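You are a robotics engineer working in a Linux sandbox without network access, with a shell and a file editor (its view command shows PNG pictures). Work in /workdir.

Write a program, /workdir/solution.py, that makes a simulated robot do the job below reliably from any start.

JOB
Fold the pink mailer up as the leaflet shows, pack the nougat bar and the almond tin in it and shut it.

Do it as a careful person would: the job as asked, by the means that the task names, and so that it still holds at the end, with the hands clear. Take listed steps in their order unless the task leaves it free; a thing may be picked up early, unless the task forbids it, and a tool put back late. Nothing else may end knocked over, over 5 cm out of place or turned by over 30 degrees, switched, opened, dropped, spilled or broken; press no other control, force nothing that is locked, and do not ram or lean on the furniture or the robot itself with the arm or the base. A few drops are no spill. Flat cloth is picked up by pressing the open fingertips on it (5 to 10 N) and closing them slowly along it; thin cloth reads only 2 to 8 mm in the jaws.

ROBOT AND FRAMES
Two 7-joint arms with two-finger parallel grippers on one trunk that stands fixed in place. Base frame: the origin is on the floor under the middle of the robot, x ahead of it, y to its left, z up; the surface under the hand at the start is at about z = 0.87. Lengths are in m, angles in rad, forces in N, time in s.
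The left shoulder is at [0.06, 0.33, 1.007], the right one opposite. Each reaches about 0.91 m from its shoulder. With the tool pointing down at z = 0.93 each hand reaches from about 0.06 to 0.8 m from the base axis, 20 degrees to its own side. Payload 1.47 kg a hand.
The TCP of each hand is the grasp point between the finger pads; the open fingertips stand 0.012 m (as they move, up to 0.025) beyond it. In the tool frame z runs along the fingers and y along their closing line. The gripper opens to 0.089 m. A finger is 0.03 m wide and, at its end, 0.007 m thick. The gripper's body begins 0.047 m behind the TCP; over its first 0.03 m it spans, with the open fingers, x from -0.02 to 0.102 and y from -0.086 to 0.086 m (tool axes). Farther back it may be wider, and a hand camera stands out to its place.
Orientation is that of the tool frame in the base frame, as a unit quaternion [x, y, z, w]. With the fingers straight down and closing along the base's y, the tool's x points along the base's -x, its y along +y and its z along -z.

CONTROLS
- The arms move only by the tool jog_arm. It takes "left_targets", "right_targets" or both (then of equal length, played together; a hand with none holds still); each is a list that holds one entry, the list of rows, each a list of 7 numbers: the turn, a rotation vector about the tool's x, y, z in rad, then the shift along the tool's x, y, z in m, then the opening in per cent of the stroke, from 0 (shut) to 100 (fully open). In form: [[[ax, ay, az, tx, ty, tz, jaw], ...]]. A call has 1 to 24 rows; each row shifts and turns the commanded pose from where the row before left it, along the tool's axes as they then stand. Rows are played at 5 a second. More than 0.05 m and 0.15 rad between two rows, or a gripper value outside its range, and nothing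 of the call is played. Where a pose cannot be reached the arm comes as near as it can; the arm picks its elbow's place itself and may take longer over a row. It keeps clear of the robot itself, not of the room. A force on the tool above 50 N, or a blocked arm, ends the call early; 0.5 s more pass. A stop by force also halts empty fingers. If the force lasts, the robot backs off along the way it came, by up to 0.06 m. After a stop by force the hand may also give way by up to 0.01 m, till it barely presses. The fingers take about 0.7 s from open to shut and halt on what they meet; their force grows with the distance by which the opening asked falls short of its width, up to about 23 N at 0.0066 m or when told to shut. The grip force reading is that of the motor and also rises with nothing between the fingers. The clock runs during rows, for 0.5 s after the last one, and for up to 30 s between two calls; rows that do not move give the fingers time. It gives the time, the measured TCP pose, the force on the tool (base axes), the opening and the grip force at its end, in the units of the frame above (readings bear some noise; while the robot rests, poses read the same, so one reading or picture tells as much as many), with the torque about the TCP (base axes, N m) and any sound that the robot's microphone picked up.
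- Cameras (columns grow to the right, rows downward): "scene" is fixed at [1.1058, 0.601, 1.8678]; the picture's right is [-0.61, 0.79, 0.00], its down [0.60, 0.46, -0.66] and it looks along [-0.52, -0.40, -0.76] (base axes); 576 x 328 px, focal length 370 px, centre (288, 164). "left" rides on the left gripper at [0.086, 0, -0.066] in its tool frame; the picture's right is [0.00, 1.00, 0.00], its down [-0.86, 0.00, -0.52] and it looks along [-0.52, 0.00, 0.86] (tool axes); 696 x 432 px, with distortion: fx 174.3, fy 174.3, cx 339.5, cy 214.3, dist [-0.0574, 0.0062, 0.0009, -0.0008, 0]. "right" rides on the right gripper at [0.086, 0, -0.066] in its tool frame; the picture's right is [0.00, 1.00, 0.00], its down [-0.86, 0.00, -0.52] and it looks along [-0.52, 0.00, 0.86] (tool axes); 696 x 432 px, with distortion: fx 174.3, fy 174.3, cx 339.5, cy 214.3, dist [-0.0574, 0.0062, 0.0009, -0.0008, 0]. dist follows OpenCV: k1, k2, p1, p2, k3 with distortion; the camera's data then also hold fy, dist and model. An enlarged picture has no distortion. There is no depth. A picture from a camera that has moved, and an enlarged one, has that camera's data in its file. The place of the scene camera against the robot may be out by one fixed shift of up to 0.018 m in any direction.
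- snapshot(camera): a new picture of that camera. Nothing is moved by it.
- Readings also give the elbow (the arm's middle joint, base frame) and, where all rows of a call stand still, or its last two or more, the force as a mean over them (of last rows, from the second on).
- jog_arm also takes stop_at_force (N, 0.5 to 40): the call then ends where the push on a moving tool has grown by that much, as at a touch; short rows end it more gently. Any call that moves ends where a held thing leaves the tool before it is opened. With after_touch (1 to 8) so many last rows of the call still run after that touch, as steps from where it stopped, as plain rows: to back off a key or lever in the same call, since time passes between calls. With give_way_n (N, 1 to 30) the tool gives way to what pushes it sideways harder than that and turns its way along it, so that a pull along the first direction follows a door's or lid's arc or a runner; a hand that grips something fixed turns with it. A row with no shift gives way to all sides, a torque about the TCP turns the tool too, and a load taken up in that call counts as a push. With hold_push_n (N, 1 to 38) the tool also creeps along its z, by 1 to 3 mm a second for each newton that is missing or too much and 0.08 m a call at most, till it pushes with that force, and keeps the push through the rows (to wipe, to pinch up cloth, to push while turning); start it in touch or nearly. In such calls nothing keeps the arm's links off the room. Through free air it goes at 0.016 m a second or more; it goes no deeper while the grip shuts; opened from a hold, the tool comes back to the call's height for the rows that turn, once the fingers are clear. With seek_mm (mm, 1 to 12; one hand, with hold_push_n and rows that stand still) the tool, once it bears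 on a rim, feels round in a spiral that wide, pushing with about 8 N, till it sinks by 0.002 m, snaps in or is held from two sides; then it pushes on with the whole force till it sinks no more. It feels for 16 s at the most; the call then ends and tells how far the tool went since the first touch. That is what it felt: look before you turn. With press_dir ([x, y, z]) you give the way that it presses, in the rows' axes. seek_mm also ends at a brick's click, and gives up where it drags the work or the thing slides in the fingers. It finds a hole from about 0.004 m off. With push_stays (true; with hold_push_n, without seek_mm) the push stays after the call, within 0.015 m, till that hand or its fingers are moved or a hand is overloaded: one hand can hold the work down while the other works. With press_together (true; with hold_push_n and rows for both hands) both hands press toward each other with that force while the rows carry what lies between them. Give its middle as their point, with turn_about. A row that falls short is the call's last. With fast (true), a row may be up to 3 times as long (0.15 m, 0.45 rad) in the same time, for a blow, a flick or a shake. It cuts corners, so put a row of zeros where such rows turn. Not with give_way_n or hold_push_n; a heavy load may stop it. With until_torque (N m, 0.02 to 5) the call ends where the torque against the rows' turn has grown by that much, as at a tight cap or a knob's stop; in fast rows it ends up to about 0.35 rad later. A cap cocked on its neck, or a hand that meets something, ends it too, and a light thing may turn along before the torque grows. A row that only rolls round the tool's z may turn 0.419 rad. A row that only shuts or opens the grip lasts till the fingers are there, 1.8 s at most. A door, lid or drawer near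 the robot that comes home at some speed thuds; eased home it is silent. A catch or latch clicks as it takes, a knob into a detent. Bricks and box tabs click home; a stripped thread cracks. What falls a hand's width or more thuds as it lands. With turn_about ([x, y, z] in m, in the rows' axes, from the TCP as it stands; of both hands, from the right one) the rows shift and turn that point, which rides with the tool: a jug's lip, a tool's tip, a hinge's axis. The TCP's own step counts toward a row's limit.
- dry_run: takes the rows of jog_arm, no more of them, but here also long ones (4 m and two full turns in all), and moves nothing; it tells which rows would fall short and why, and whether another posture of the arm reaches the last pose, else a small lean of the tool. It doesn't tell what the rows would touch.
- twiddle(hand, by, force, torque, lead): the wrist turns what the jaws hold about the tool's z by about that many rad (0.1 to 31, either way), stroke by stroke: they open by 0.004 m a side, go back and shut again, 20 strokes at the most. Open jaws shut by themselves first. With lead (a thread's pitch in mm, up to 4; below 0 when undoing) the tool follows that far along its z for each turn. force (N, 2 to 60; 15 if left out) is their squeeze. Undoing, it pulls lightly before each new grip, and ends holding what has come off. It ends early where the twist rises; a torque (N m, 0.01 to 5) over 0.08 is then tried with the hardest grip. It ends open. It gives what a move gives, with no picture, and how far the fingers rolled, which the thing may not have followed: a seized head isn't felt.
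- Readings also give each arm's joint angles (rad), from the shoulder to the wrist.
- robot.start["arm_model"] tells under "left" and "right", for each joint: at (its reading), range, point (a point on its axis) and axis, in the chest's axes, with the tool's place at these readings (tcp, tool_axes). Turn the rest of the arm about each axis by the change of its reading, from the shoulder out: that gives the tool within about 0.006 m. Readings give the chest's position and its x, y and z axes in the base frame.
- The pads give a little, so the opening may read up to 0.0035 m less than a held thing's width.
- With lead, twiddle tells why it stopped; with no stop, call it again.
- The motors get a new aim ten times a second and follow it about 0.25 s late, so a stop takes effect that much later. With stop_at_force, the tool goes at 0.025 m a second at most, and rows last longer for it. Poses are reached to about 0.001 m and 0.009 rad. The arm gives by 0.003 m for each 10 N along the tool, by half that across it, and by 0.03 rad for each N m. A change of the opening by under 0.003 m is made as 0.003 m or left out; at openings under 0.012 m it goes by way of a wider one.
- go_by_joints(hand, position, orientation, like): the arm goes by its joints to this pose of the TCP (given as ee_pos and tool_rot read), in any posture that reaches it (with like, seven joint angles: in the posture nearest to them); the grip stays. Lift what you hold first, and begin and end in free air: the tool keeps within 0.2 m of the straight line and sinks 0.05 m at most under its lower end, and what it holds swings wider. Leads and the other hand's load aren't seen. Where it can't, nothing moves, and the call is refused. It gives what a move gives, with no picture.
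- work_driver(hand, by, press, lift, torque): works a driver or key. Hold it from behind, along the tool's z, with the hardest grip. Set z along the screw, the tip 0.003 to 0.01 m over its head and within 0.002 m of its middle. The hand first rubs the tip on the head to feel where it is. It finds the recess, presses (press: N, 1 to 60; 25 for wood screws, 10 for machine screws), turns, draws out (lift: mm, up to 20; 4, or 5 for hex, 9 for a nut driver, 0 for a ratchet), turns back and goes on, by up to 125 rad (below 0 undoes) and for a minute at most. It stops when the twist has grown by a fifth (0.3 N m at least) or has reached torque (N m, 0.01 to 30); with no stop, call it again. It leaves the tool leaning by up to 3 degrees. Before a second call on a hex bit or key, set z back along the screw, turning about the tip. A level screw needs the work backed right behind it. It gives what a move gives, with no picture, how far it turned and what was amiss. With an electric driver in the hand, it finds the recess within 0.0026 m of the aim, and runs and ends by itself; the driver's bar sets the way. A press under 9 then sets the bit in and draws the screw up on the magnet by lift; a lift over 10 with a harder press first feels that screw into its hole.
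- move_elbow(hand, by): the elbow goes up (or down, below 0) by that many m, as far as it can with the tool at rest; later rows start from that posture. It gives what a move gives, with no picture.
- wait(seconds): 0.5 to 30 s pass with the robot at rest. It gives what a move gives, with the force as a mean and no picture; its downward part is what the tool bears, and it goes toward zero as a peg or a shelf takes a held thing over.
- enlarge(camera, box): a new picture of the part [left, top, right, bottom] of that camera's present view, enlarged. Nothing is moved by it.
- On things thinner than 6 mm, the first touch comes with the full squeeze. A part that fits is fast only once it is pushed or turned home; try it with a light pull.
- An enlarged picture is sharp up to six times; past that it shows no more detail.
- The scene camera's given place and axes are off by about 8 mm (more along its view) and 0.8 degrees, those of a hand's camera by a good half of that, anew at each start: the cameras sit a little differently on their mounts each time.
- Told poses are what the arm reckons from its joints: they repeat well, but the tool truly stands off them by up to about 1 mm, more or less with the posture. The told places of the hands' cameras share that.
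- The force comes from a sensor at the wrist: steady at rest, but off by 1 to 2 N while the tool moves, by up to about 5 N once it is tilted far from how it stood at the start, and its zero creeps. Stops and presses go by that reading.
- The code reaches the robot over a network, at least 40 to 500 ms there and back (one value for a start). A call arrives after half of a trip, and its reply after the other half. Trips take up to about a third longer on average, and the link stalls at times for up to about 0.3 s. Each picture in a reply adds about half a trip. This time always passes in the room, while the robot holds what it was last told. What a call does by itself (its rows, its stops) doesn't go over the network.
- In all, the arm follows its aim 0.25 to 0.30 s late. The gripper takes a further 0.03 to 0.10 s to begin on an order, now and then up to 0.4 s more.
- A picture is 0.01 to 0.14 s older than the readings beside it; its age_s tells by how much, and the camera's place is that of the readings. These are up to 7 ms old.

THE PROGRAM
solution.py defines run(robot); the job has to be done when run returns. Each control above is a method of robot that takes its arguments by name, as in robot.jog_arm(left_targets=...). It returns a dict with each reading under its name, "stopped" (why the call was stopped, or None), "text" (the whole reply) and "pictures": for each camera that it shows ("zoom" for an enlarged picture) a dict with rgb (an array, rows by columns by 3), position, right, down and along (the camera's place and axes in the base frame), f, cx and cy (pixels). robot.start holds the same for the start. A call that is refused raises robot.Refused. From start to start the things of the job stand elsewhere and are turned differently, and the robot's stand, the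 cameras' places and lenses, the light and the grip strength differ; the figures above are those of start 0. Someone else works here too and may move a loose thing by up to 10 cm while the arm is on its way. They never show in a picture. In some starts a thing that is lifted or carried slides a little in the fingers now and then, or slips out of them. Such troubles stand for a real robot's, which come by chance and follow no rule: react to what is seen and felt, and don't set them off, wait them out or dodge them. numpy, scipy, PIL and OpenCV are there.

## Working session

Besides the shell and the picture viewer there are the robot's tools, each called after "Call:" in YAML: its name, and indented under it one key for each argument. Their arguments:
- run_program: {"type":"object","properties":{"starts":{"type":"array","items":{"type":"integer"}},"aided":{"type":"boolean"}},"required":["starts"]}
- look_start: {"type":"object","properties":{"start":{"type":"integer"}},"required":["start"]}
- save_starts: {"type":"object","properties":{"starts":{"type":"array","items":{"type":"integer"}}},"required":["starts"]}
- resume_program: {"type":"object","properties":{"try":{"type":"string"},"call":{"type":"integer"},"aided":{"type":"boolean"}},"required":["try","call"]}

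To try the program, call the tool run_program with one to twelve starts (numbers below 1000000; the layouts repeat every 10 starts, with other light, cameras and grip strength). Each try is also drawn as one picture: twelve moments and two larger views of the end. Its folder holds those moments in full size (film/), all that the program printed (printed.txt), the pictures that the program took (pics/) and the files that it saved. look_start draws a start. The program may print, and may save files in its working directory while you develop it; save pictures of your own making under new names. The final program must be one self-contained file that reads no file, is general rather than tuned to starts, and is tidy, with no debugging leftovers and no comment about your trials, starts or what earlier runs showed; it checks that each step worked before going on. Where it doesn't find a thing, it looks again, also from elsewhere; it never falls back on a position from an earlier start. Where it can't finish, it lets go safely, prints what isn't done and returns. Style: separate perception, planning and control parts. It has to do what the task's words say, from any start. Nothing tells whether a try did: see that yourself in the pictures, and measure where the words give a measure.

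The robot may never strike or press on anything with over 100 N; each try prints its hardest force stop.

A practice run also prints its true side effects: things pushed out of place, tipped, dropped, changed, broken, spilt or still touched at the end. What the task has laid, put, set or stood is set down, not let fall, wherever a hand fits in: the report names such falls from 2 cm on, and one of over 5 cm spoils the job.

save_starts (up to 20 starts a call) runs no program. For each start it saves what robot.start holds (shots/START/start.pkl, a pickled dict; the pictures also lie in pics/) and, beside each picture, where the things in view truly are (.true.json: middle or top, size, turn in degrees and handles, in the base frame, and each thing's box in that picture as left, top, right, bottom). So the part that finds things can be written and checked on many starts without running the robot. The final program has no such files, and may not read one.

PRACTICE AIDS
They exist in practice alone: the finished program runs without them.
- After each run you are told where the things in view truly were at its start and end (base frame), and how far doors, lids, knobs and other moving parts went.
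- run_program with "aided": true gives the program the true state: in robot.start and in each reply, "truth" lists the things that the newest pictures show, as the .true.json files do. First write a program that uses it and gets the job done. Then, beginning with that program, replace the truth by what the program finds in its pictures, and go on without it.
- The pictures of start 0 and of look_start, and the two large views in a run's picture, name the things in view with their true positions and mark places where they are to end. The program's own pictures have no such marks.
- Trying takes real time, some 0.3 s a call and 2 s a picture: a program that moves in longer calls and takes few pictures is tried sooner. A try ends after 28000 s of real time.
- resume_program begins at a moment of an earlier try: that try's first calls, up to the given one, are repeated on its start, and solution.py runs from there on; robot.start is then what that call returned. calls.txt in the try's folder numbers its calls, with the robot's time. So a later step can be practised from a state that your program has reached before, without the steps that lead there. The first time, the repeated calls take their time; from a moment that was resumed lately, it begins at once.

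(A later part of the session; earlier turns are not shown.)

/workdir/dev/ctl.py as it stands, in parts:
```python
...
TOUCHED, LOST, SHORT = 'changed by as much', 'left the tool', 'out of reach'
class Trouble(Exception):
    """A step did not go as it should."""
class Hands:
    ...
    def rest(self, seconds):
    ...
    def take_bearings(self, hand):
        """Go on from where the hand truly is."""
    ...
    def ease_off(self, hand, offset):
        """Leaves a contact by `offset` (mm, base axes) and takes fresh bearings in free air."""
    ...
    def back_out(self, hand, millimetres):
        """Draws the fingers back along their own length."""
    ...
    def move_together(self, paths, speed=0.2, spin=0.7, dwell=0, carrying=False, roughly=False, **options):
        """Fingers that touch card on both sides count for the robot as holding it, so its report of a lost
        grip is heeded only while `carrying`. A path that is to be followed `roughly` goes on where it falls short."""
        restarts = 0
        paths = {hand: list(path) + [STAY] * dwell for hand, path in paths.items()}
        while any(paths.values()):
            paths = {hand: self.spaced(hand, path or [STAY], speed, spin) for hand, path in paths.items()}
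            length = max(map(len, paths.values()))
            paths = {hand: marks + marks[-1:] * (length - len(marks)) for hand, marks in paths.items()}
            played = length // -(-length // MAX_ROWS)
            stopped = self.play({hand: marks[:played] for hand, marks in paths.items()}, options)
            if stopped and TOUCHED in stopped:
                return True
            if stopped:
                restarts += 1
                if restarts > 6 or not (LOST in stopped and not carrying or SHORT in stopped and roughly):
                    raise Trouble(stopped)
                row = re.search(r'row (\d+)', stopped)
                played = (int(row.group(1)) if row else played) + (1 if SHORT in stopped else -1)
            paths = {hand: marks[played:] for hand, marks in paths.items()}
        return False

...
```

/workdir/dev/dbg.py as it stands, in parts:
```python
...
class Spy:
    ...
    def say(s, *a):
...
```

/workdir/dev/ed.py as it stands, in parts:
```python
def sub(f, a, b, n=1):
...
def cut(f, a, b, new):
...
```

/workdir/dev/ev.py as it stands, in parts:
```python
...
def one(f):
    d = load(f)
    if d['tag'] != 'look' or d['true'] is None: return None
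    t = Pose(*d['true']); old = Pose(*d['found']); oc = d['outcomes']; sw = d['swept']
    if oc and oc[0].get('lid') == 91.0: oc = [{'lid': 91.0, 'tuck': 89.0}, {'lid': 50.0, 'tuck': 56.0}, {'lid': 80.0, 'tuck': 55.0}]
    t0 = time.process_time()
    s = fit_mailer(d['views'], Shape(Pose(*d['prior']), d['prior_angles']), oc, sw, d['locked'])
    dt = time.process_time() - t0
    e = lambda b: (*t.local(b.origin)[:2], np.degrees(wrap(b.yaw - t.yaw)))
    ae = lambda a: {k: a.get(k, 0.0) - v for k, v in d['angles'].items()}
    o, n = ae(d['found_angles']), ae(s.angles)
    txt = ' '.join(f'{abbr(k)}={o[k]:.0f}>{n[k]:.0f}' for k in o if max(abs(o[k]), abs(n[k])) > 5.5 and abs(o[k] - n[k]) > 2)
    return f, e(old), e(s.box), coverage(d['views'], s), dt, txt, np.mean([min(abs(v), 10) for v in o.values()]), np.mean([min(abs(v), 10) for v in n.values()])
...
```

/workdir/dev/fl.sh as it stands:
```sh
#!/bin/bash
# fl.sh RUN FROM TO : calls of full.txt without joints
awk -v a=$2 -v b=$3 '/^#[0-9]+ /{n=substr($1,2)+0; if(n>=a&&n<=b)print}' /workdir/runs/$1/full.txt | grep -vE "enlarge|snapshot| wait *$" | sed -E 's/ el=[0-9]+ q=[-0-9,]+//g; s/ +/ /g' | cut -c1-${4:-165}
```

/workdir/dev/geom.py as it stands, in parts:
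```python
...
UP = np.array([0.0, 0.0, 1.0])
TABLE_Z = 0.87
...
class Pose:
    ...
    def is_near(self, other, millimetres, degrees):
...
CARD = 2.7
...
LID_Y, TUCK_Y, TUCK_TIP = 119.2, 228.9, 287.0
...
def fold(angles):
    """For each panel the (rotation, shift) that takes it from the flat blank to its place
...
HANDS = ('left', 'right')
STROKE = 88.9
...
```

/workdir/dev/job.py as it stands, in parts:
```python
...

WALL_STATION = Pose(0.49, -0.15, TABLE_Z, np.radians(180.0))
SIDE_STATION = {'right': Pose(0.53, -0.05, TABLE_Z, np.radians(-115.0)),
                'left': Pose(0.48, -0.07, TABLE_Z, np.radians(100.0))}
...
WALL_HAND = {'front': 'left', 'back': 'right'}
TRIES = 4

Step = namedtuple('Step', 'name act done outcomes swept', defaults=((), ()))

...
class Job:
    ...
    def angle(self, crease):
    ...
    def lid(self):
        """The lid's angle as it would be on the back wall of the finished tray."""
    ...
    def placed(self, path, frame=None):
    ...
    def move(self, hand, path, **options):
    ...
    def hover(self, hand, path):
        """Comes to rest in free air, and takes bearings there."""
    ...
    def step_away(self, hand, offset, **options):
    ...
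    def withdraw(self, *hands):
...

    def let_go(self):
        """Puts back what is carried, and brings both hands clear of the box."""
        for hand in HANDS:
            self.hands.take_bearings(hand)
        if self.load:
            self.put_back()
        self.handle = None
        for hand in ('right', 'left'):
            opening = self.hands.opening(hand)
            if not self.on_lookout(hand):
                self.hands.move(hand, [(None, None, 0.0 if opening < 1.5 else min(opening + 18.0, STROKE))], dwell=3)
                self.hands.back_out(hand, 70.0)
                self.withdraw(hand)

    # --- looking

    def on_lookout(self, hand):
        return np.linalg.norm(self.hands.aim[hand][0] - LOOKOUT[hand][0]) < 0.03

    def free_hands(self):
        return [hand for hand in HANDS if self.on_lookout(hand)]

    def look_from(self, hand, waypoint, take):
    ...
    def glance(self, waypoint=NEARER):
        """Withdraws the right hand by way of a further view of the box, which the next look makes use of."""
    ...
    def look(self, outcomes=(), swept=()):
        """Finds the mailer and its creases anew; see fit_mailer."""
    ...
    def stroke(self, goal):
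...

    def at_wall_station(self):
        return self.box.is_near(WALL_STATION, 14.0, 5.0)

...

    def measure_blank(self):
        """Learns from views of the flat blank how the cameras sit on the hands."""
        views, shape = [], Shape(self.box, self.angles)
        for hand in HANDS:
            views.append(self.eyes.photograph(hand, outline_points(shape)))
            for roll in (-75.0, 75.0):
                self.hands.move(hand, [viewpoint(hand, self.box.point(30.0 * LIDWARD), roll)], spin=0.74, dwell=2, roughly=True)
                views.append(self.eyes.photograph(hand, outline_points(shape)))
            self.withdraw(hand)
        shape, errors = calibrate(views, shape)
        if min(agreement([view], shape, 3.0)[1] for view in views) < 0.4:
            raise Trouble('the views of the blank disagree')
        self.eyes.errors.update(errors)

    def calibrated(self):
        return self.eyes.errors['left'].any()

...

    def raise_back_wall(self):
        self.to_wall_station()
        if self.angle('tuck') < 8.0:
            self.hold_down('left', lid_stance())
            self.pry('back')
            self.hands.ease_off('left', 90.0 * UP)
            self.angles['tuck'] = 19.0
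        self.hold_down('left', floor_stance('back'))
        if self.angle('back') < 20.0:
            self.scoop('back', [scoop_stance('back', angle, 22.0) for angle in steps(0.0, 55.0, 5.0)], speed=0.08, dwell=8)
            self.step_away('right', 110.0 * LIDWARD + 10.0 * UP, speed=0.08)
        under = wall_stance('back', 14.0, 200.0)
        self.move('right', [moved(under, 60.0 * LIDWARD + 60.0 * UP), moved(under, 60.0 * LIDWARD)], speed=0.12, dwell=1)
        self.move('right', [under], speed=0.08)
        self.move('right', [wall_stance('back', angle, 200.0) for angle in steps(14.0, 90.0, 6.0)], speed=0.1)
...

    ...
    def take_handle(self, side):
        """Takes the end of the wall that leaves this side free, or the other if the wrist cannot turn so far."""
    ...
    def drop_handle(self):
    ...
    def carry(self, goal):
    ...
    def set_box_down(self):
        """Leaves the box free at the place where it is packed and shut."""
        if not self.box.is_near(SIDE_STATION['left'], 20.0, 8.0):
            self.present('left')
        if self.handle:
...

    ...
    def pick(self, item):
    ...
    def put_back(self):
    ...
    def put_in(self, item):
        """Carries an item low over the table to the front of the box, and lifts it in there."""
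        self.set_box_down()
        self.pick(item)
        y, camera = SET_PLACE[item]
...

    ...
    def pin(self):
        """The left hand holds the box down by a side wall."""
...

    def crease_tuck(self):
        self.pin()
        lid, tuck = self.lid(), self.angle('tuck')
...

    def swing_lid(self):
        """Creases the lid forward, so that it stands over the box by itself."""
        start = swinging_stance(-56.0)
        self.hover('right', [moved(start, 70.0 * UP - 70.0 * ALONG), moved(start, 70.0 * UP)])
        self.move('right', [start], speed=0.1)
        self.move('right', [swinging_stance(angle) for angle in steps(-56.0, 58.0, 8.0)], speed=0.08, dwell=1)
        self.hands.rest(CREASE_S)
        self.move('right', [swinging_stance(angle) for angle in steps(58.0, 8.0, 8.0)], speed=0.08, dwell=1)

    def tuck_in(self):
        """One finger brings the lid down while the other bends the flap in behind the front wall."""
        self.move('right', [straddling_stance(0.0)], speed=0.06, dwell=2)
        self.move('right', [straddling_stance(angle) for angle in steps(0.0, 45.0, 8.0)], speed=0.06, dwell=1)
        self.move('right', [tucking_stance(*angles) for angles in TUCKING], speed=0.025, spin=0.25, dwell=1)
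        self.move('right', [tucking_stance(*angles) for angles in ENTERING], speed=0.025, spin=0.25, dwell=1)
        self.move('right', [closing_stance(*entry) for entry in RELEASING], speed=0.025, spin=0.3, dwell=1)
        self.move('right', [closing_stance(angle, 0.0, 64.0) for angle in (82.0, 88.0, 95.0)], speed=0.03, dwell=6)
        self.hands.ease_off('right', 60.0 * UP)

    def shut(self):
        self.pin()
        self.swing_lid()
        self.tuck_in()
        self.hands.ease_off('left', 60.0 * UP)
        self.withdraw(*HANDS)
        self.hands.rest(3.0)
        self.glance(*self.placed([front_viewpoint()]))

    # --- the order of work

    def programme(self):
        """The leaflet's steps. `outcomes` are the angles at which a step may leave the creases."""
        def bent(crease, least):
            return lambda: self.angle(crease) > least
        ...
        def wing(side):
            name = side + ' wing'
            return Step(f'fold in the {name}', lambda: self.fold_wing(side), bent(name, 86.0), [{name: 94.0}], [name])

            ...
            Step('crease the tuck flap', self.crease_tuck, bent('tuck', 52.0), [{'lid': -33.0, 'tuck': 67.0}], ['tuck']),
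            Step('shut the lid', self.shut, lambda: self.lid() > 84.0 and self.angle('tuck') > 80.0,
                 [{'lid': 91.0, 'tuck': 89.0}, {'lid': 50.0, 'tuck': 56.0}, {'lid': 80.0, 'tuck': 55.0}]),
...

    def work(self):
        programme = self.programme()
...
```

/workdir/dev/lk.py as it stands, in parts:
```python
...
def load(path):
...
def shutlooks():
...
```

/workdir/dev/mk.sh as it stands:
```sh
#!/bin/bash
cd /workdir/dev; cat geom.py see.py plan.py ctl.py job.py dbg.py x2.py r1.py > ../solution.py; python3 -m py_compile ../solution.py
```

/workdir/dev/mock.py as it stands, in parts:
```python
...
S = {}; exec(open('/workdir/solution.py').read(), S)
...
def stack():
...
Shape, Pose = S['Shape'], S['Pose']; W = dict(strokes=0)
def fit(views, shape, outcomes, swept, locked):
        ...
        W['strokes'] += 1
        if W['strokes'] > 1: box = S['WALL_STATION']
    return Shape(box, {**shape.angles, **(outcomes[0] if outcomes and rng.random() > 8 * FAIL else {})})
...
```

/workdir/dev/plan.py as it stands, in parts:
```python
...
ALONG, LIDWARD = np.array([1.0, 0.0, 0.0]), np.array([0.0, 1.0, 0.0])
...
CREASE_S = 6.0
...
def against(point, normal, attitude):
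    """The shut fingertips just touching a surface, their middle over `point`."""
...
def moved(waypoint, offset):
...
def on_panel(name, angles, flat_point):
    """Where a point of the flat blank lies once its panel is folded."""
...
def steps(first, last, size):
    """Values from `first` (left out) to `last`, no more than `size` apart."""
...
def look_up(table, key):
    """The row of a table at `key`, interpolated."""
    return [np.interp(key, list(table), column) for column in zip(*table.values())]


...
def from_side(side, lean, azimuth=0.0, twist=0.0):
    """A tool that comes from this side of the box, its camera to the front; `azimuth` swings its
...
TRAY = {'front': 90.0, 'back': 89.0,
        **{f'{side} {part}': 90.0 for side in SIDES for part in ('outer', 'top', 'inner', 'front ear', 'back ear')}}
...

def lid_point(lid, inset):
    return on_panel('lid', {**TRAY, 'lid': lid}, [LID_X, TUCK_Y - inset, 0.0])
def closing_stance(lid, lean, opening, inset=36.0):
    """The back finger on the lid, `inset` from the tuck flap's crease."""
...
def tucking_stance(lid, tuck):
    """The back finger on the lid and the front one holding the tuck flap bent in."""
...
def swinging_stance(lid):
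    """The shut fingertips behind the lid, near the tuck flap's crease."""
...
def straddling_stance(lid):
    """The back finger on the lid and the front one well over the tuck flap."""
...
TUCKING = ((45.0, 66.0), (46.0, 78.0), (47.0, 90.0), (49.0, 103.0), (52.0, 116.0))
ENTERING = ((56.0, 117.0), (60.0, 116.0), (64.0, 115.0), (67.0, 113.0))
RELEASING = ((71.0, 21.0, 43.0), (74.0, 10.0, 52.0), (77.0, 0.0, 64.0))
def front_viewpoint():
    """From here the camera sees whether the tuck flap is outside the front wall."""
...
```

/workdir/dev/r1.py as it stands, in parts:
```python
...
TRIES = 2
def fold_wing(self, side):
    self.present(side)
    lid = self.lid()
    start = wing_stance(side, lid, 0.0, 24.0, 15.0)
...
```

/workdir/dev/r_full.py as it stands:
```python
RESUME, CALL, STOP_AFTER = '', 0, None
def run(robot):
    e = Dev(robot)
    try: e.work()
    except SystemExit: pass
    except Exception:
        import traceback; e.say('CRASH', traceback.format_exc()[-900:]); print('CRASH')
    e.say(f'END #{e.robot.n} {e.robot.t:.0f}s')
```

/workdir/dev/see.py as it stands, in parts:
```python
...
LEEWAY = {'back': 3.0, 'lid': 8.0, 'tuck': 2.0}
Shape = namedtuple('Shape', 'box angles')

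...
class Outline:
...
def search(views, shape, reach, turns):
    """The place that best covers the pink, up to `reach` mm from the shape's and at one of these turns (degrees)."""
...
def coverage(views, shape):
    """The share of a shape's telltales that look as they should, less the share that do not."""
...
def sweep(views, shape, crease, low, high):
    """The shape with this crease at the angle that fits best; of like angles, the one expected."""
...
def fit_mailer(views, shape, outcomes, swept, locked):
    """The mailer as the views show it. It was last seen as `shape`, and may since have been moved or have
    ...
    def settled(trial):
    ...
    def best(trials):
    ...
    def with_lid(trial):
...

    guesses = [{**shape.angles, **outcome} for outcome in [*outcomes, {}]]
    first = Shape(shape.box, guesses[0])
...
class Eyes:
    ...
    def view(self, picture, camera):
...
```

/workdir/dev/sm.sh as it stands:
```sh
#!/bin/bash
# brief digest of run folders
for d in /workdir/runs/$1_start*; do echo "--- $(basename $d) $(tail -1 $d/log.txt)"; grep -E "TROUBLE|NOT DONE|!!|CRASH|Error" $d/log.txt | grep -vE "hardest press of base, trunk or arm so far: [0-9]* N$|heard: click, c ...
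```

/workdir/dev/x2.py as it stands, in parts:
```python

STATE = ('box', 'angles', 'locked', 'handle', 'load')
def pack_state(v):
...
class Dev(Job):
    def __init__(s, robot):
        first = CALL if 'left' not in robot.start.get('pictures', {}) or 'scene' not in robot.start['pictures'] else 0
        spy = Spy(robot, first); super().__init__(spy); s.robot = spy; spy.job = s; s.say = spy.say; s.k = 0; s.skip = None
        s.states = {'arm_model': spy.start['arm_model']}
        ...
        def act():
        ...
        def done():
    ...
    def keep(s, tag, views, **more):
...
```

```bash
cd /workdir/dev; cp job.py job_047.py; python3 - <<'E'
from ed import *
# --- perception
cut('see.py', "    guesses = [{**shape.angles", "def calibrate", '''    def fitted(angles):
        first = Shape(shape.box, angles)
        elsewhere = search(views, first, 120.0, np.arange(-40.0, 41.0, 8.0))
        places = [first] if elsewhere.box.is_near(first.box, 11.0, 5.0) else [first, elsewhere]
        box = best([settled(with_lid(place)) for place in places]).box
        beside = [Pose(*box.point([x, 0.0, 0.0]), box.yaw) for x in (0.0, -8.0, 8.0)]
        box = best([settled(with_lid(Shape(place, angles))) for place in beside]).box
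        trial = best([settled(with_lid(Shape(box, guess))) for guess in guesses])
        for crease in swept:
            trial = sweep(views, trial, crease, -44.0, 116.0)
        return settled(trial)

    guesses, fits = [{**shape.angles, **outcome} for outcome in [*outcomes, {}]], []
    for angles in guesses:
        fits.append(fitted(angles))
        if coverage(views, fits[-1]) > WELL_COVERED:
            break
    return best(fits)


''')
sub('see.py', "Shape = namedtuple", "WELL_COVERED = 0.8\nShape = namedtuple")
# --- control
sub('ctl.py', """                restarts += 1
                if restarts > 6 or not (LOST in stopped and not carrying or SHORT in stopped and roughly):
""", """                restarts += 1
                brushed = LOST in stopped and not carrying and any(hand + ' hand' in stopped for hand in paths)
                if restarts > 6 or not (brushed or SHORT in stopped and roughly):
""")
sub('ctl.py', "so its report of a lost\n        grip is heeded only while `carrying`. A path that is to be followed `roughly` goes on where it falls short.", "so its report that a moving\n        hand has lost its grip is heeded only while `carrying`. A path followed `roughly` goes on where it falls short.")
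# --- planning
sub('plan.py', "def lid_point(", '''def lifting_stance(lid, tuck):
    """The shut fingertips under the tuck flap's left corner."""
    angles = {**TRAY, 'lid': lid, 'tuck': tuck}
    point = on_panel('tuck', angles, [-55.0, TUCK_TIP - 18.0, CARD])
    return against(point, fold(angles)['tuck'][0][:, 2], from_side('left', 58.0))


def lid_point(''')
# --- job
sub('job.py', "WALL_STATION = Pose(0.49, -0.15, TABLE_Z, np.radians(180.0))\n", """WALL_STATION = {'front': Pose(0.47, -0.18, TABLE_Z, np.radians(205.0)),
                'back': Pose(0.49, -0.15, TABLE_Z, np.radians(180.0))}
""")
sub('job.py', "'name act done outcomes swept', defaults=((), ()))", "'name act done outcomes swept remedies', defaults=((), (), tuple))")
cut('job.py', "    def at_wall_station(self):", "    def measure_blank", '''    def at_wall_station(self, wall='front'):
        return self.box.is_near(WALL_STATION[wall], 14.0, 5.0)

    def to_wall_station(self, wall='front'):
        for _ in range(12):
            if self.at_wall_station(wall):
                return
            if self.angle('front') > 60.0:
                self.take_handle('right')
                self.carry(WALL_STATION[wall])
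                self.drop_handle()
            else:
                self.stroke(WALL_STATION[wall])
            self.look()
        raise Trouble('the blank does not follow the fingers')

''')
sub('job.py', "    def raise_back_wall(self):\n        self.to_wall_station()", "    def raise_back_wall(self):\n        self.to_wall_station('back')")
sub('job.py', "    def fold_wing(self, side):\n", "    def fold_wing(self, side):\n        self.lean_lid_back()\n")
sub('job.py', """        if not self.box.is_near(SIDE_STATION['left'], 20.0, 8.0):
""", """        if not self.box.is_near(SIDE_STATION['left'], *((20.0, 8.0) if self.lid_is_back() else (90.0, 45.0))):
""")
sub('job.py', '''Leaves the box free at the place where it is packed and shut."""''', '''Leaves the box free at the place where it is packed and shut; only roughly there if the lid hangs over the handle."""''')
sub('job.py', "        self.set_box_down()\n        self.pick(item)", "        self.lean_lid_back()\n        self.set_box_down()\n        self.pick(item)")
cut('job.py', "    def crease_tuck(self):", "        self.pin()", '''    def unpin(self):
        self.hands.ease_off('left', 60.0 * UP)
        self.withdraw(*HANDS)

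    def lid_is_back(self):
        return self.lid() < -10.0

    def lean_lid_back(self):
        """Opens the lid wide again if it has come to stand in the way."""
        if self.lid_is_back():
            return
        self.pin()
        tuck, ahead = self.angle('tuck'), min(self.lid() + 25.0, 85.0)
        outside = moved(lifting_stance(ahead, tuck), -60.0 * ALONG)
        self.hover('right', [moved(outside, -40.0 * ALONG + 60.0 * UP), outside])
        self.move('right', [lifting_stance(angle, tuck) for angle in [ahead, *steps(ahead, -58.0, 8.0)]], speed=0.08, dwell=1)
        self.hands.rest(CREASE_S)
        self.move('right', [lifting_stance(angle, tuck) for angle in steps(-58.0, -16.0, 8.0)], speed=0.08)
        self.step_away('right', -70.0 * ALONG)
        self.unpin()
        self.look([{'lid': -30.0}])
        if not self.lid_is_back():
            raise Trouble('the lid does not stay open')

    def crease_tuck(self):
        self.lean_lid_back()
''')
cut('job.py', "    def swing_lid(self):", "    # --- the order of work", '''    def swing_lid(self):
        """Creases the lid forward, so that it stands over the box by itself."""
        self.lean_lid_back()
        self.pin()
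        start = swinging_stance(-56.0)
        self.hover('right', [moved(start, 70.0 * UP - 70.0 * ALONG), moved(start, 70.0 * UP)])
        self.move('right', [start], speed=0.1)
        self.move('right', [swinging_stance(angle) for angle in steps(-56.0, 58.0, 8.0)], speed=0.08, dwell=1)
        self.hands.rest(CREASE_S)
        self.move('right', [swinging_stance(angle) for angle in steps(58.0, 0.0, 8.0)], speed=0.08)
        self.step_away('right', 40.0 * UP + 20.0 * LIDWARD)
        self.withdraw('right')

    def shut(self):
        """One finger brings the lid down while the other bends the flap in behind the front wall."""
        self.pin()
        start = straddling_stance(0.0)
        self.hover('right', [moved(start, 50.0 * UP - 70.0 * ALONG), moved(start, 50.0 * UP)])
        self.move('right', [start], speed=0.08)
        self.move('right', [straddling_stance(angle) for angle in steps(0.0, 45.0, 8.0)], speed=0.06, dwell=1)
        self.move('right', [tucking_stance(*angles) for angles in TUCKING], speed=0.025, spin=0.25, dwell=1)
        self.move('right', [tucking_stance(*angles) for angles in ENTERING], speed=0.025, spin=0.25, dwell=1)
        self.move('right', [closing_stance(*entry) for entry in RELEASING], speed=0.025, spin=0.3, dwell=1)
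        self.move('right', [closing_stance(angle, 0.0, 64.0) for angle in (82.0, 88.0, 95.0)], speed=0.03, dwell=6)
        self.hands.ease_off('right', 60.0 * UP)
        self.unpin()
        self.hands.rest(3.0)
        self.glance(*self.placed([front_viewpoint()]))

    def is_shut(self):
        return self.lid() > 84.0 and self.angle('tuck') > 80.0 and coverage(self.views, Shape(self.box, self.angles)) > WELL_COVERED

''')
sub('job.py', "[{name: 94.0}], [name])", "[{name: 94.0}, {name: 55.0}], [name])")
sub('job.py', """        return [
            Step('move the bar aside'""", """        def caught_wings():
            return [wing('right'), wing('left')] if -15.0 < self.lid() < 15.0 else []

        swing = Step('swing the lid forward', self.swing_lid, lambda: 15.0 < self.lid() < 40.0,
                     [{'lid': 25.0}, {'lid': 0.0}], remedies=caught_wings)
        return [
            Step('move the bar aside'""")
cut('job.py', "            Step('shut the lid'", "    def work(self):", '''            swing,
            Step('shut the lid', self.shut, self.is_shut,
                 [{'lid': 91.0, 'tuck': 89.0}, {'lid': 50.0, 'tuck': 56.0}, {'lid': 80.0, 'tuck': 55.0}],
                 remedies=lambda: [] if swing.done() else [swing]),
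        ]

    def achieve(self, step):
        """Does a step till a look shows that it is done. After a failure both hands draw back for a better look."""
        for _ in range(TRIES):
            try:
                step.act()
                self.look(step.outcomes, step.swept)
                if step.done():
                    return
            except Trouble as trouble:
                print(f'{step.name}: {trouble}')
                self.glances, self.tray_views = [], []
            self.let_go()
            self.look(step.outcomes, step.swept)
            if step.done():
                return
            for remedy in step.remedies():
                self.achieve(remedy)
        raise Trouble(f'{TRIES} tries have failed')

''')
sub('job.py', "TRIES = 4", "TRIES = 5")
sub('mock.py', "box = S['WALL_STATION']", "box = S['WALL_STATION'][stack()['to_wall_station']['wall']]")
sub('ev.py', "    t0 = time", "    if oc and len(oc) == 1 and 'wing' in list(oc[0])[0]: oc = [{list(oc[0])[0]: v} for v in (94.0, 55.0)]\n    t0 = time")
E
cp r_full.py r1.py; ./mk.sh; python3 mock.py | tail -12; for i in 1 2 3; do python3 mock.py 0.02 $i | grep -E "CRASH|Error|Stopped|END|folded"; done
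```

```text
#320 L37 lr moved=[0. 0.],0  cov=0.90 
   in tray almond tin [ 0.  22.   2.7] None
== #320 708s crease the tuck flap
#322 L39 r moved=[0. 0.],0  cov=0.90 
#325 L40 r moved=[0. 0.],0  cov=0.90 
#335 L41 r moved=[0. 0.],0  cov=0.90 lid=-33 tuck=67
== #335 748s swing the lid forward
#343 L42 r moved=[0. 0.],0  cov=0.90 lid=25
== #343 772s shut the lid
#359 L43 rlr moved=[0. 0.],0  cov=0.90 lid=91 tuck=89
END #359 816s

The mailer is folded, packed and shut.
END #321 705s
Stopped: force over 50 N. Not done: fold in the right ears; fold in the left ears; roll in and lock the left side wall; roll in and lock the right side wall; fold in the right wing; fold in the left wing; pack the nougat bar; draw the bar to the front wall; pack the almond tin; crease the tuck flap; swing the lid forward; shut the lid.
END #130 271s
The mailer is folded, packed and shut.
END #393 888s
```

```bash
cd /workdir/dev; time timeout 560 python3 ev.py 047_start23 047_start27 2>&1 | tail -30
```

```text
047_start23/look04.pkl [-2.5  1.5 -0.5] [-88.   22.6 -39.7] 0.21 0.6s 
047_start23/look30.pkl [-16.7  -1.   -2.2] [-7.1 -1.1 -2.6] 0.78 9.0s 
047_start23/look36.pkl [-2.4 -1.4 -0.2] [-2.4 -1.4 -0.2] 0.59 0.8s 
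047_start27/look48.pkl [-1.2 -1.9  0.1] [-1.2 -1.9  0.1] 0.55 11.3s 
rms old [29.4 24.2  4.5] new [92.7 33.3 40.6] ang [7.7 7.7] t 1.5733701959175255 cov min 0.2067314878155296
real	1m20.302s
user	2m36.863s
sys	0m0.724s
```

```bash
cd /workdir/dev; python3 - <<'E'
from ed import *
cut('job.py', "    def let_go(self):", "    # --- looking", '''    def let_go(self, tries=3):
        """Puts back what is carried, and brings both hands clear of the box."""
        try:
            for hand in HANDS:
                self.hands.take_bearings(hand)
            if self.load:
                self.put_back()
            self.handle = None
            for hand in ('right', 'left'):
                opening = self.hands.opening(hand)
                if not self.on_lookout(hand):
                    self.hands.move(hand, [(None, None, 0.0 if opening < 1.5 else min(opening + 18.0, STROKE))], dwell=3)
                    self.hands.back_out(hand, 70.0)
                    self.withdraw(hand)
        except Trouble:
            if tries == 1:
                raise
            self.let_go(tries - 1)

''')
sub('job.py', """{'lid': 80.0, 'tuck': 55.0}],
                 remedies""", """{'lid': 80.0, 'tuck': 55.0}], ['lid'],
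                 remedies""")
sub('dbg.py', "STATE = (", '''_spot_item = spot_item
SIGHT = []
def spot_item(item, view, near, reach, step, turns):
    out = _spot_item(item, view, near, reach, step, turns)
    if step == 1.0 and SIGHT:
        s = SIGHT[0]; t = s.robot.known.get(item.name)
        if out[1] < 0.42 and t and np.linalg.norm(np.array(t['centre'][:2]) - near.origin[:2]) < 0.2 or out[1] > 0.3 and t and np.linalg.norm(np.array(t['centre'][:2]) - out[0].origin[:2]) > 0.012:
            s.keep('sight ' + item.name, [view], near=(*near.origin, near.yaw))
            s.say(f'   sight #{s.robot.n} L{s.k}', item.name, view.camera, f'{out[1]:.2f}', (out[0].origin - t['centre'])[:2] * 1000)
    return out
STATE = (''')
sub('dbg.py', "s.k = 0; s.skip = None", "s.k = 0; s.skip = None; SIGHT[:] = [s]")
E
cat > t6.py <<'E'
exec(open('lk.py').read())
for f in shutlooks():
    d = load(f); oc = [{'lid': 91.0, 'tuck': 89.0}, {'lid': 50.0, 'tuck': 56.0}, {'lid': 80.0, 'tuck': 55.0}]
    s = fit_mailer(d['views'], Shape(Pose(*d['prior']), {**d['prior_angles'], 'lid': 25.0} if d['prior_angles']['lid'] < 0 else d['prior_angles']), oc, ['lid'], d['locked'])
    print(f[14:], f"{s.angles['lid']:.0f}/{d['angles']['lid']:.0f} {s.angles['tuck']:.0f}/{d['angles']['tuck']:.0f} {coverage(d['views'], s):.2f}")
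E
python3 t6.py; echo "RESUME, CALL, STOP_AFTER = '', 0, 'raise the back wall'" > r1.py; tail -n +2 r_full.py >> r1.py; ./mk.sh; python3 mock.py | tail -3
```

```text
043_start12/look47.pkl 94/91 89/88 0.94
043_start12/look50.pkl 94/91 89/88 0.95
043_start12/look53.pkl 94/91 89/88 0.94
043_start12/look56.pkl 94/91 89/88 0.95
043_start17/look52.pkl 52/49 53/56 0.90
043_start17/look55.pkl 94/92 89/88 0.94
043_start17/look58.pkl 94/92 89/88 0.94
043_start17/look61.pkl 94/92 89/88 0.94
043_start19/look53.pkl 94/91 89/88 0.94
043_start19/look56.pkl 94/91 89/88 0.95
043_start19/look59.pkl 94/91 89/88 0.95
043_start19/look62.pkl 94/92 89/88 0.95
046_start17/look22.pkl 94/91 89/88 0.93
047_start20/look44.pkl 93/91 89/88 0.85
047_start21/look51.pkl 94/91 89/88 0.95
047_start22/look50.pkl 94/91 89/88 0.92
047_start23/look56.pkl 56/53 54/54 0.83
047_start23/look57.pkl 57/54 60/60 0.90
047_start23/look58.pkl 57/54 62/61 0.90
047_start23/look59.pkl 58/55 62/60 0.92
047_start24/look45.pkl 94/91 89/88 0.94
047_start26/look47.pkl 95/91 89/88 0.91
047_start27/look48.pkl 17/15 86/86 0.89
047_start28/look47.pkl 94/91 89/88 0.92
#127 L13 lr moved=[0. 0.],0  cov=0.90 back=88 lid=-33
END #127 264s
Traceback (most recent call last):
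  File "<stdin>", line 25, in <module>
  File "/workdir/dev/ed.py", line 2, in sub
    s = open('/workdir/dev/' + f).read(); assert s.count(a) >= 1, (f, a); open('/workdir/dev/' + f, 'w').write(s.replace(a, b) if n == 0 else s.replace(a, b, n))
                                                 ^^^^^^^^^^^^^^^
AssertionError: ('dbg.py', 'STATE = (')
```

Call:
run_program:
  starts: [22,23]
  aided: true

```text
start 22: the program ran to its end; ended at 366 s after 178 calls; force stops 0; side effects: none; picture: runs/051_start22/film.png
truly, at the start (base frame, m): pink mailer middle [0.581, -0.102, 0.871], turned -49.0 degrees; nougat bar middle [0.625, -0.327, 0.879], turned -94.0 degrees; pink mailer inside top [0.584, -0.099, 0.873], turned -49.0 degrees; almond tin middle [0.66, 0.272, 0.88], turned 107.0 degrees; pink mailer left inner wall middle [0.458, 0.042, 0.871], turned to -0.0 degrees (shut 90.0, open 0.0); pink mailer left wall top middle [0.48, 0.016, 0.871], turned to -0.0 degrees (shut 90.0, open 0.0); pink mailer left outer wall middle [0.503, -0.011, 0.871], turned to 0.0 degrees (shut 90.0, open 0.0); mailer leaflet middle [0.483, 0.416, 1.003], turned 91.0 degrees; pink mailer left front ear middle [0.444, -0.075, 0.871], turned to 0.0 degrees (shut 90.0, open 0.0); pink mailer left back ear middle [0.575, 0.038, 0.871], turned to 0.0 degrees (shut 90.0, open 0.0); pink mailer left lid wing middle [0.648, 0.088, 0.871], turned to 0.0 degrees (shut 90.0, open 0.0)
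truly, at the end (base frame, m): pink mailer middle [0.493, -0.148, 0.872], turned -178.0 degrees; nougat bar middle [0.642, -0.542, 0.879], turned 160.0 degrees; pink mailer inside top [0.493, -0.152, 0.873], turned -178.0 degrees; almond tin middle [0.66, 0.272, 0.88], turned 107.0 degrees; pink mailer tuck flap middle [0.498, -0.28, 1.051], turned to 17.1 degrees (shut 90.0, open 0.0); pink mailer right lid wing middle [0.396, -0.243, 0.98], turned to 0.1 degrees (shut 90.0, open 0.0); pink mailer lid middle [0.496, -0.239, 0.979], turned to -32.5 degrees (shut 90.0, open 0.0); pink mailer left lid wing middle [0.596, -0.236, 0.98], turned to 0.2 degrees (shut 90.0, open 0.0); pink mailer right back ear middle [0.389, -0.223, 0.901], turned to -32.1 degrees (shut 90.0, open 0.0); pink mailer back wall middle [0.495, -0.206, 0.903], turned to 87.3 degrees (shut 90.0, open 0.0); pink mailer left back ear middle [0.602, -0.215, 0.901], turned to -32.1 degrees (shut 90.0, open 0.0); pink mailer right front ear middle [0.381, -0.088, 0.901], turned to -12.3 degrees (shut 90.0, open 0.0); pink mailer right outer wall middle [0.373, -0.152, 0.871], turned to -0.0 degrees (shut 90.0, open 0.0); pink mailer right wall top middle [0.338, -0.154, 0.872], turned to 0.1 degrees (shut 90.0, open 0.0); mailer leaflet middle [0.483, 0.416, 1.003], turned 91.0 degrees; pink mailer front wall middle [0.491, -0.09, 0.903], turned to 86.6 degrees (shut 90.0, open 0.0)
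truly, parts that move: pink mailer left inner wall turns from 90 (shut) to 0 (open) degrees: -0 at the start, -0 to -0 on the way, -0 at the end; pink mailer left wall top turns from 90 (shut) to 0 (open) degrees: -0 at the start, -0 to 0.2 on the way, 0.2 at the end; pink mailer left outer wall turns from 90 (shut) to 0 (open) degrees: 0 at the start, 0 to 0.1 on the way, 0 at the end; pink mailer left front ear turns from 90 (shut) to 0 (open) degrees: 0 at the start, -27.2 to 0 on the way, -12.3 at the end; pink mailer left back ear turns from 90 (shut) to 0 (open) degrees: 0 at the start, -61 to 0.1 on the way, -32.1 at the end; pink mailer left lid wing turns from 90 (shut) to 0 (open) degrees: 0 at the start, 0 to 0.2 on the way, 0.2 at the end; pink mailer right front ear turns from 90 (shut) to 0 (open) degrees: 0 at the start, -27.2 to 0 on the way, -12.3 at the end; pink mailer front wall turns from 90 (shut) to 0 (open) degrees: -0 at the start, -0 to 146.2 on the way, 86.6 at the end

start 23: the program ran to its end; ended at 375 s after 188 calls; force stops 0; side effects: none; picture: runs/051_start23/film.png
truly, at the start (base frame, m): pink mailer middle [0.621, -0.038, 0.871], turned 68.0 degrees; nougat bar middle [0.64, -0.449, 0.879], turned 168.0 degrees; pink mailer inside top [0.618, -0.037, 0.873], turned 68.0 degrees; almond tin middle [0.658, 0.26, 0.88], turned 90.0 degrees; mailer leaflet middle [0.455, 0.443, 1.003], turned 87.0 degrees
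truly, at the end (base frame, m): pink mailer middle [0.494, -0.146, 0.872], turned -177.0 degrees; nougat bar middle [0.643, -0.54, 0.879], turned 160.0 degrees; pink mailer inside top [0.494, -0.15, 0.873], turned -177.0 degrees; almond tin middle [0.658, 0.26, 0.88], turned 90.0 degrees; pink mailer tuck flap middle [0.5, -0.283, 1.049], turned to 17.7 degrees (shut 90.0, open 0.0); pink mailer right lid wing middle [0.398, -0.246, 0.979], turned to 0.1 degrees (shut 90.0, open 0.0); pink mailer lid middle [0.498, -0.242, 0.979], turned to -30.1 degrees (shut 90.0, open 0.0); pink mailer left lid wing middle [0.598, -0.238, 0.979], turned to 0.2 degrees (shut 90.0, open 0.0); pink mailer right back ear middle [0.389, -0.22, 0.9], turned to -21.9 degrees (shut 90.0, open 0.0); pink mailer back wall middle [0.497, -0.206, 0.903], turned to 83.9 degrees (shut 90.0, open 0.0); pink mailer left back ear middle [0.605, -0.21, 0.9], turned to -21.9 degrees (shut 90.0, open 0.0); pink mailer right front ear middle [0.382, -0.087, 0.901], turned to -12.8 degrees (shut 90.0, open 0.0); pink mailer right outer wall middle [0.374, -0.152, 0.872], turned to 0.0 degrees (shut 90.0, open 0.0); pink mailer right wall top middle [0.339, -0.153, 0.872], turned to 0.2 degrees (shut 90.0, open 0.0); pink mailer front wall middle [0.491, -0.088, 0.903], turned to 86.6 degrees (shut 90.0, open 0.0); pink mailer right inner wall middle [0.305, -0.155, 0.872], turned to 0.0 degrees (shut 90.0, open 0.0)
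truly, parts that move: pink mailer left inner wall turns from 90 (shut) to 0 (open) degrees: -0 at the start, -0 to -0 on the way, 0 at the end; pink mailer left wall top turns from 90 (shut) to 0 (open) degrees: -0 at the start, -0 to 0.4 on the way, 0.3 at the end; pink mailer left outer wall turns from 90 (shut) to 0 (open) degrees: 0 at the start, 0 to 0.1 on the way, 0 at the end; pink mailer left back ear turns from 90 (shut) to 0 (open) degrees: 0 at the start, -46.7 to 0.1 on the way, -21.9 at the end; pink mailer left front ear turns from 90 (shut) to 0 (open) degrees: 0 at the start, -27.9 to 0.1 on the way, -12.8 at the end; pink mailer left lid wing turns from 90 (shut) to 0 (open) degrees: 0 at the start, 0 to 0.2 on the way, 0.2 at the end; pink mailer tuck flap turns from 90 (shut) to 0 (open) degrees: 0 at the start, 0 to 45.3 on the way, 17.7 at the end; pink mailer right lid wing turns from 90 (shut) to 0 (open) degrees: 0 at the start, 0 to 0.1 on the way, 0.1 at the end
```

```bash
cd /workdir/dev; cut -c1-180 ../runs/051_start22/log.txt; ./sm.sh 051 | tail -8
```

```text
#9 survey [ 580. -100.] -48
#11 L1 lr moved=[ 0.1 -4.4],-1 err=[-2.1 -3.9],0.0 cov=0.79 
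== #11 14s move the bar aside
#24 L2 lr moved=[0.3 0.1],-0 err=[-1.8 -3.8],0.0 cov=0.79 
  NOT DONE #25 
#27 L3 lr moved=[-0.   0.1],-0 err=[-1.8 -3.8],0.0 cov=0.80 
  NOT DONE #28 
#41 L4 lr moved=[-0.2 -0. ],-0 err=[-2.  -3.8],-0.0 cov=0.81 
== #42 64s slide the blank within reach
#51 L5 lr moved=[  27.9 -143.6],0 err=[-2.2 -2.5],-0.0 cov=0.95 
#61 L6 lr moved=[-14.4 -33.3],-43 err=[ 0.3 -2.7],-0.1 cov=0.93 
#70 L7 lr moved=[-26.9  -5.5],-39 err=[ 3.4 -2. ],0.3 cov=0.95 
#79 L8 lr moved=[-6.3 -1.4],-14 err=[ 3.6 -1.6],-0.0 cov=0.94 
#86 L9 lr moved=[-14.4  -0.7],-7 err=[ 4.1 -1.2],0.0 cov=0.96 
#88 L10 lr moved=[-0.3 -0.1],0 err=[ 3.8 -1.3],0.0 cov=0.96 
== #88 146s measure the blank
#103 L11 lr moved=[-4.1  0.4],-0 err=[-0.3 -0.9],-0.0 cov=0.96 
== #103 175s raise the front wall
#107 L12 l moved=[-1.7  0.5],-0 err=[-0.4 -0.6],0.1 cov=0.94 
#115 L13 l moved=[-3.1  6.7],0 err=[-0.7 -0.3],-0.1 cov=0.91 front=14/15
#132 L14 lr moved=[ 2.8 -2.3],0 err=[-0.7  0. ],-0.1 cov=0.94 front=86/87
== #132 250s raise the back wall
#142 L15 lr moved=[-0.5  0.8],0 err=[-0.7  0.2],0.1 cov=0.94 
#146 L16 r moved=[-1.7  3.1],0 err=[-0.2  0.3],0.0 cov=0.91 
#158 L17 r moved=[-1.1 -0.6],-0 err=[-0.5  0.5],-0.1 cov=0.91 
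#178 L18 lr moved=[ 0.1 -5.6],2 err=[-0.1 -0.6],0.1 cov=0.92 back=87/87 lid=-33/-32 tuck=26/17
END #178 366s
--- 051_start22 END #178 366s
  NOT DONE #25 
  NOT DONE #28 
--- 051_start23 END #188 375s
```

```bash
cd /workdir/dev; ./fl.sh 051_start22 11 42 150; grep "   load" ../runs/051_start22/full.txt; ls ../runs/051_start22/pics | head -40 | tr '\n' ' '; sed -n 12,24p ../runs/051_start22/calls.txt | cut -c1-200
```

```text
#11 L1 lr moved=[ 0.1 -4.4],-1 err=[-2.1 -3.9],0.0 cov=0.79 
#13 23s pick:4<park_bar:2 r tip=[ 197.1 -112. 105.3] F=[0 0 0] op=61.9 off=[2.1 4. ],-0 
#15 25s pick:14<park_bar:2 r tip=[ 198.8 -110.9 40.2] F=[0 0 0] op=61.9 off=[2.1 4. ],-0 
#16 27s pick:15<park_bar:2 r tip=[ 198.9 -111.5 4.8] F=[0 0 0] op=61.9 off=[2.1 4. ],-0 
#17 29s pick:16<park_bar:2 r tip=[ 199. -111.7 5.2] F=[ 0 0 -1] op=34.9 off=[2.1 4. ],-0 
#18 33s carry_item:1<park_bar:3 r tip=[ 372.4 -236.9 25.3] F=[0 0 0] op=34.4 off=[2.1 3.9],-0 
#19 34s set_down:3<park_bar:4 r tip=[ 372.1 -236.2 3.1] F=[0 0 2] op=34.4 off=[2.1 3.9],-0 
#20 36s set_down:7<park_bar:4 r tip=[ 371.9 -236.4 5.9] F=[0 0 0] op=44.3 off=[2.1 3.9],-0 
#21 38s set_down:9<park_bar:4 r tip=[ 372.6 -236.9 79.8] F=[0 0 0] op=44.3 off=[2.1 3.9],-0 
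#22 41s withdraw:1<park_bar:5 r tip=[ 122.9 -282.8 270.6] F=[0 0 0] op=44.3 off=[2.1 3.9],-0 
#24 L2 lr moved=[0.3 0.1],-0 err=[-1.8 -3.8],0.0 cov=0.79 
#27 L3 lr moved=[-0. 0.1],-0 err=[-1.8 -3.8],0.0 cov=0.80 
#30 48s pick:4<park_bar:2 r tip=[ 311.6 -266.7 103.8] F=[0 0 0] op=61.9 off=[1.8 3.8],-0 
#32 50s pick:14<park_bar:2 r tip=[ 315.8 -268.1 40.3] F=[0 0 0] op=61.9 off=[1.8 3.8],-0 
#33 52s pick:15<park_bar:2 r tip=[ 315.2 -268.1 5.3] F=[0 0 0] op=61.9 off=[1.8 3.8],-0 
#34 54s pick:16<park_bar:2 r tip=[ 314.8 -268.1 5. ] F=[0 0 0] op=34.4 off=[1.8 3.8],-0 
#35 56s carry_item:1<park_bar:3 r tip=[ 371.1 -238.5 24.5] F=[ 0 0 -1] op=34.4 off=[1.8 3.8],-0 
#36 57s set_down:3<park_bar:4 r tip=[ 371.7 -237.9 3.2] F=[0 0 2] op=34.4 off=[1.8 3.8],-0 
#37 59s set_down:7<park_bar:4 r tip=[ 371.9 -237.8 5.2] F=[0 0 0] op=44.1 off=[1.8 3.8],-0 
#38 61s set_down:9<park_bar:4 r tip=[ 371.7 -237.5 80.7] F=[0 0 0] op=44.1 off=[1.8 3.8],-0 
#39 64s withdraw:1<park_bar:5 r tip=[ 121.3 -283.5 269.7] F=[0 0 0] op=44.1 off=[1.8 3.8],-0 
#41 L4 lr moved=[-0.2 -0. ],-0 err=[-2. -3.8],-0.0 cov=0.81 
   load True 34.9 [-63.7  -1.5  18.7]
   load True 34.4 [-62.3   1.   29.2]
   load True 34.4 [ 3.2  0.3 18.6]
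   load True 34.4 [ 3.2  0.9 18.1]
000_left.json 000_left.png 000_right.json 000_right.png 000_scene.json 000_scene.png 010_left.json 010_left.png 011_right.json 011_right.png 012_zoom.json 012_zoom.png 014_zoom.json 014_zoom.png 015_right.json 015_right.png 018_zoom.json 018_zoom.png 030_zoom.json 030_zoom.png 031_zoom.json 031_zoom.png 032_right.json 032_right.png 033_zoom.json 033_zoom.png 034_zoom.json 034_zoom.png 035_right.json 035_right.png 036_right.json 036_right.png 039_zoom.json 039_zoom.png 050_zoom.json 050_zoom.png 051_zoom.json 051_zoom.png 052_right.json 052_right.png 12 17.9 s snapshot
13 22.7 s jog_arm
14 22.9 s enlarge
15 24.9 s jog_arm
16 27.0 s jog_arm
17 28.7 s jog_arm
18 32.7 s jog_arm
19 34.3 s jog_arm
20 35.8 s jog_arm
21 37.7 s jog_arm
22 40.9 s jog_arm
23 41.0 s enlarge
24 41.3 s enlarge
```

```bash
cd /workdir/runs/051_start22/pics; python3 - <<'E'
import cv2, numpy as np
ims=[cv2.imread(f) for f in ('015_right.png','018_zoom.png','039_zoom.png')]
ims=[cv2.resize(i,(int(i.shape[1]*400/i.shape[0]),400)) for i in ims]
cv2.imwrite('/tmp/a.png',np.hstack(ims))
E
cat 018_zoom.json | cut -c1-600
```

```text
{"position": [0.6289, -0.2407, 1.0619], "right": [0.9956, -0.0934, 0.0012], "down": [-0.0805, -0.8519, 0.5174], "along": [-0.0472, -0.5152, -0.8558], "f": 390.7, "cx": 355.9, "cy": 298.3, "age_s": 0.042}
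```

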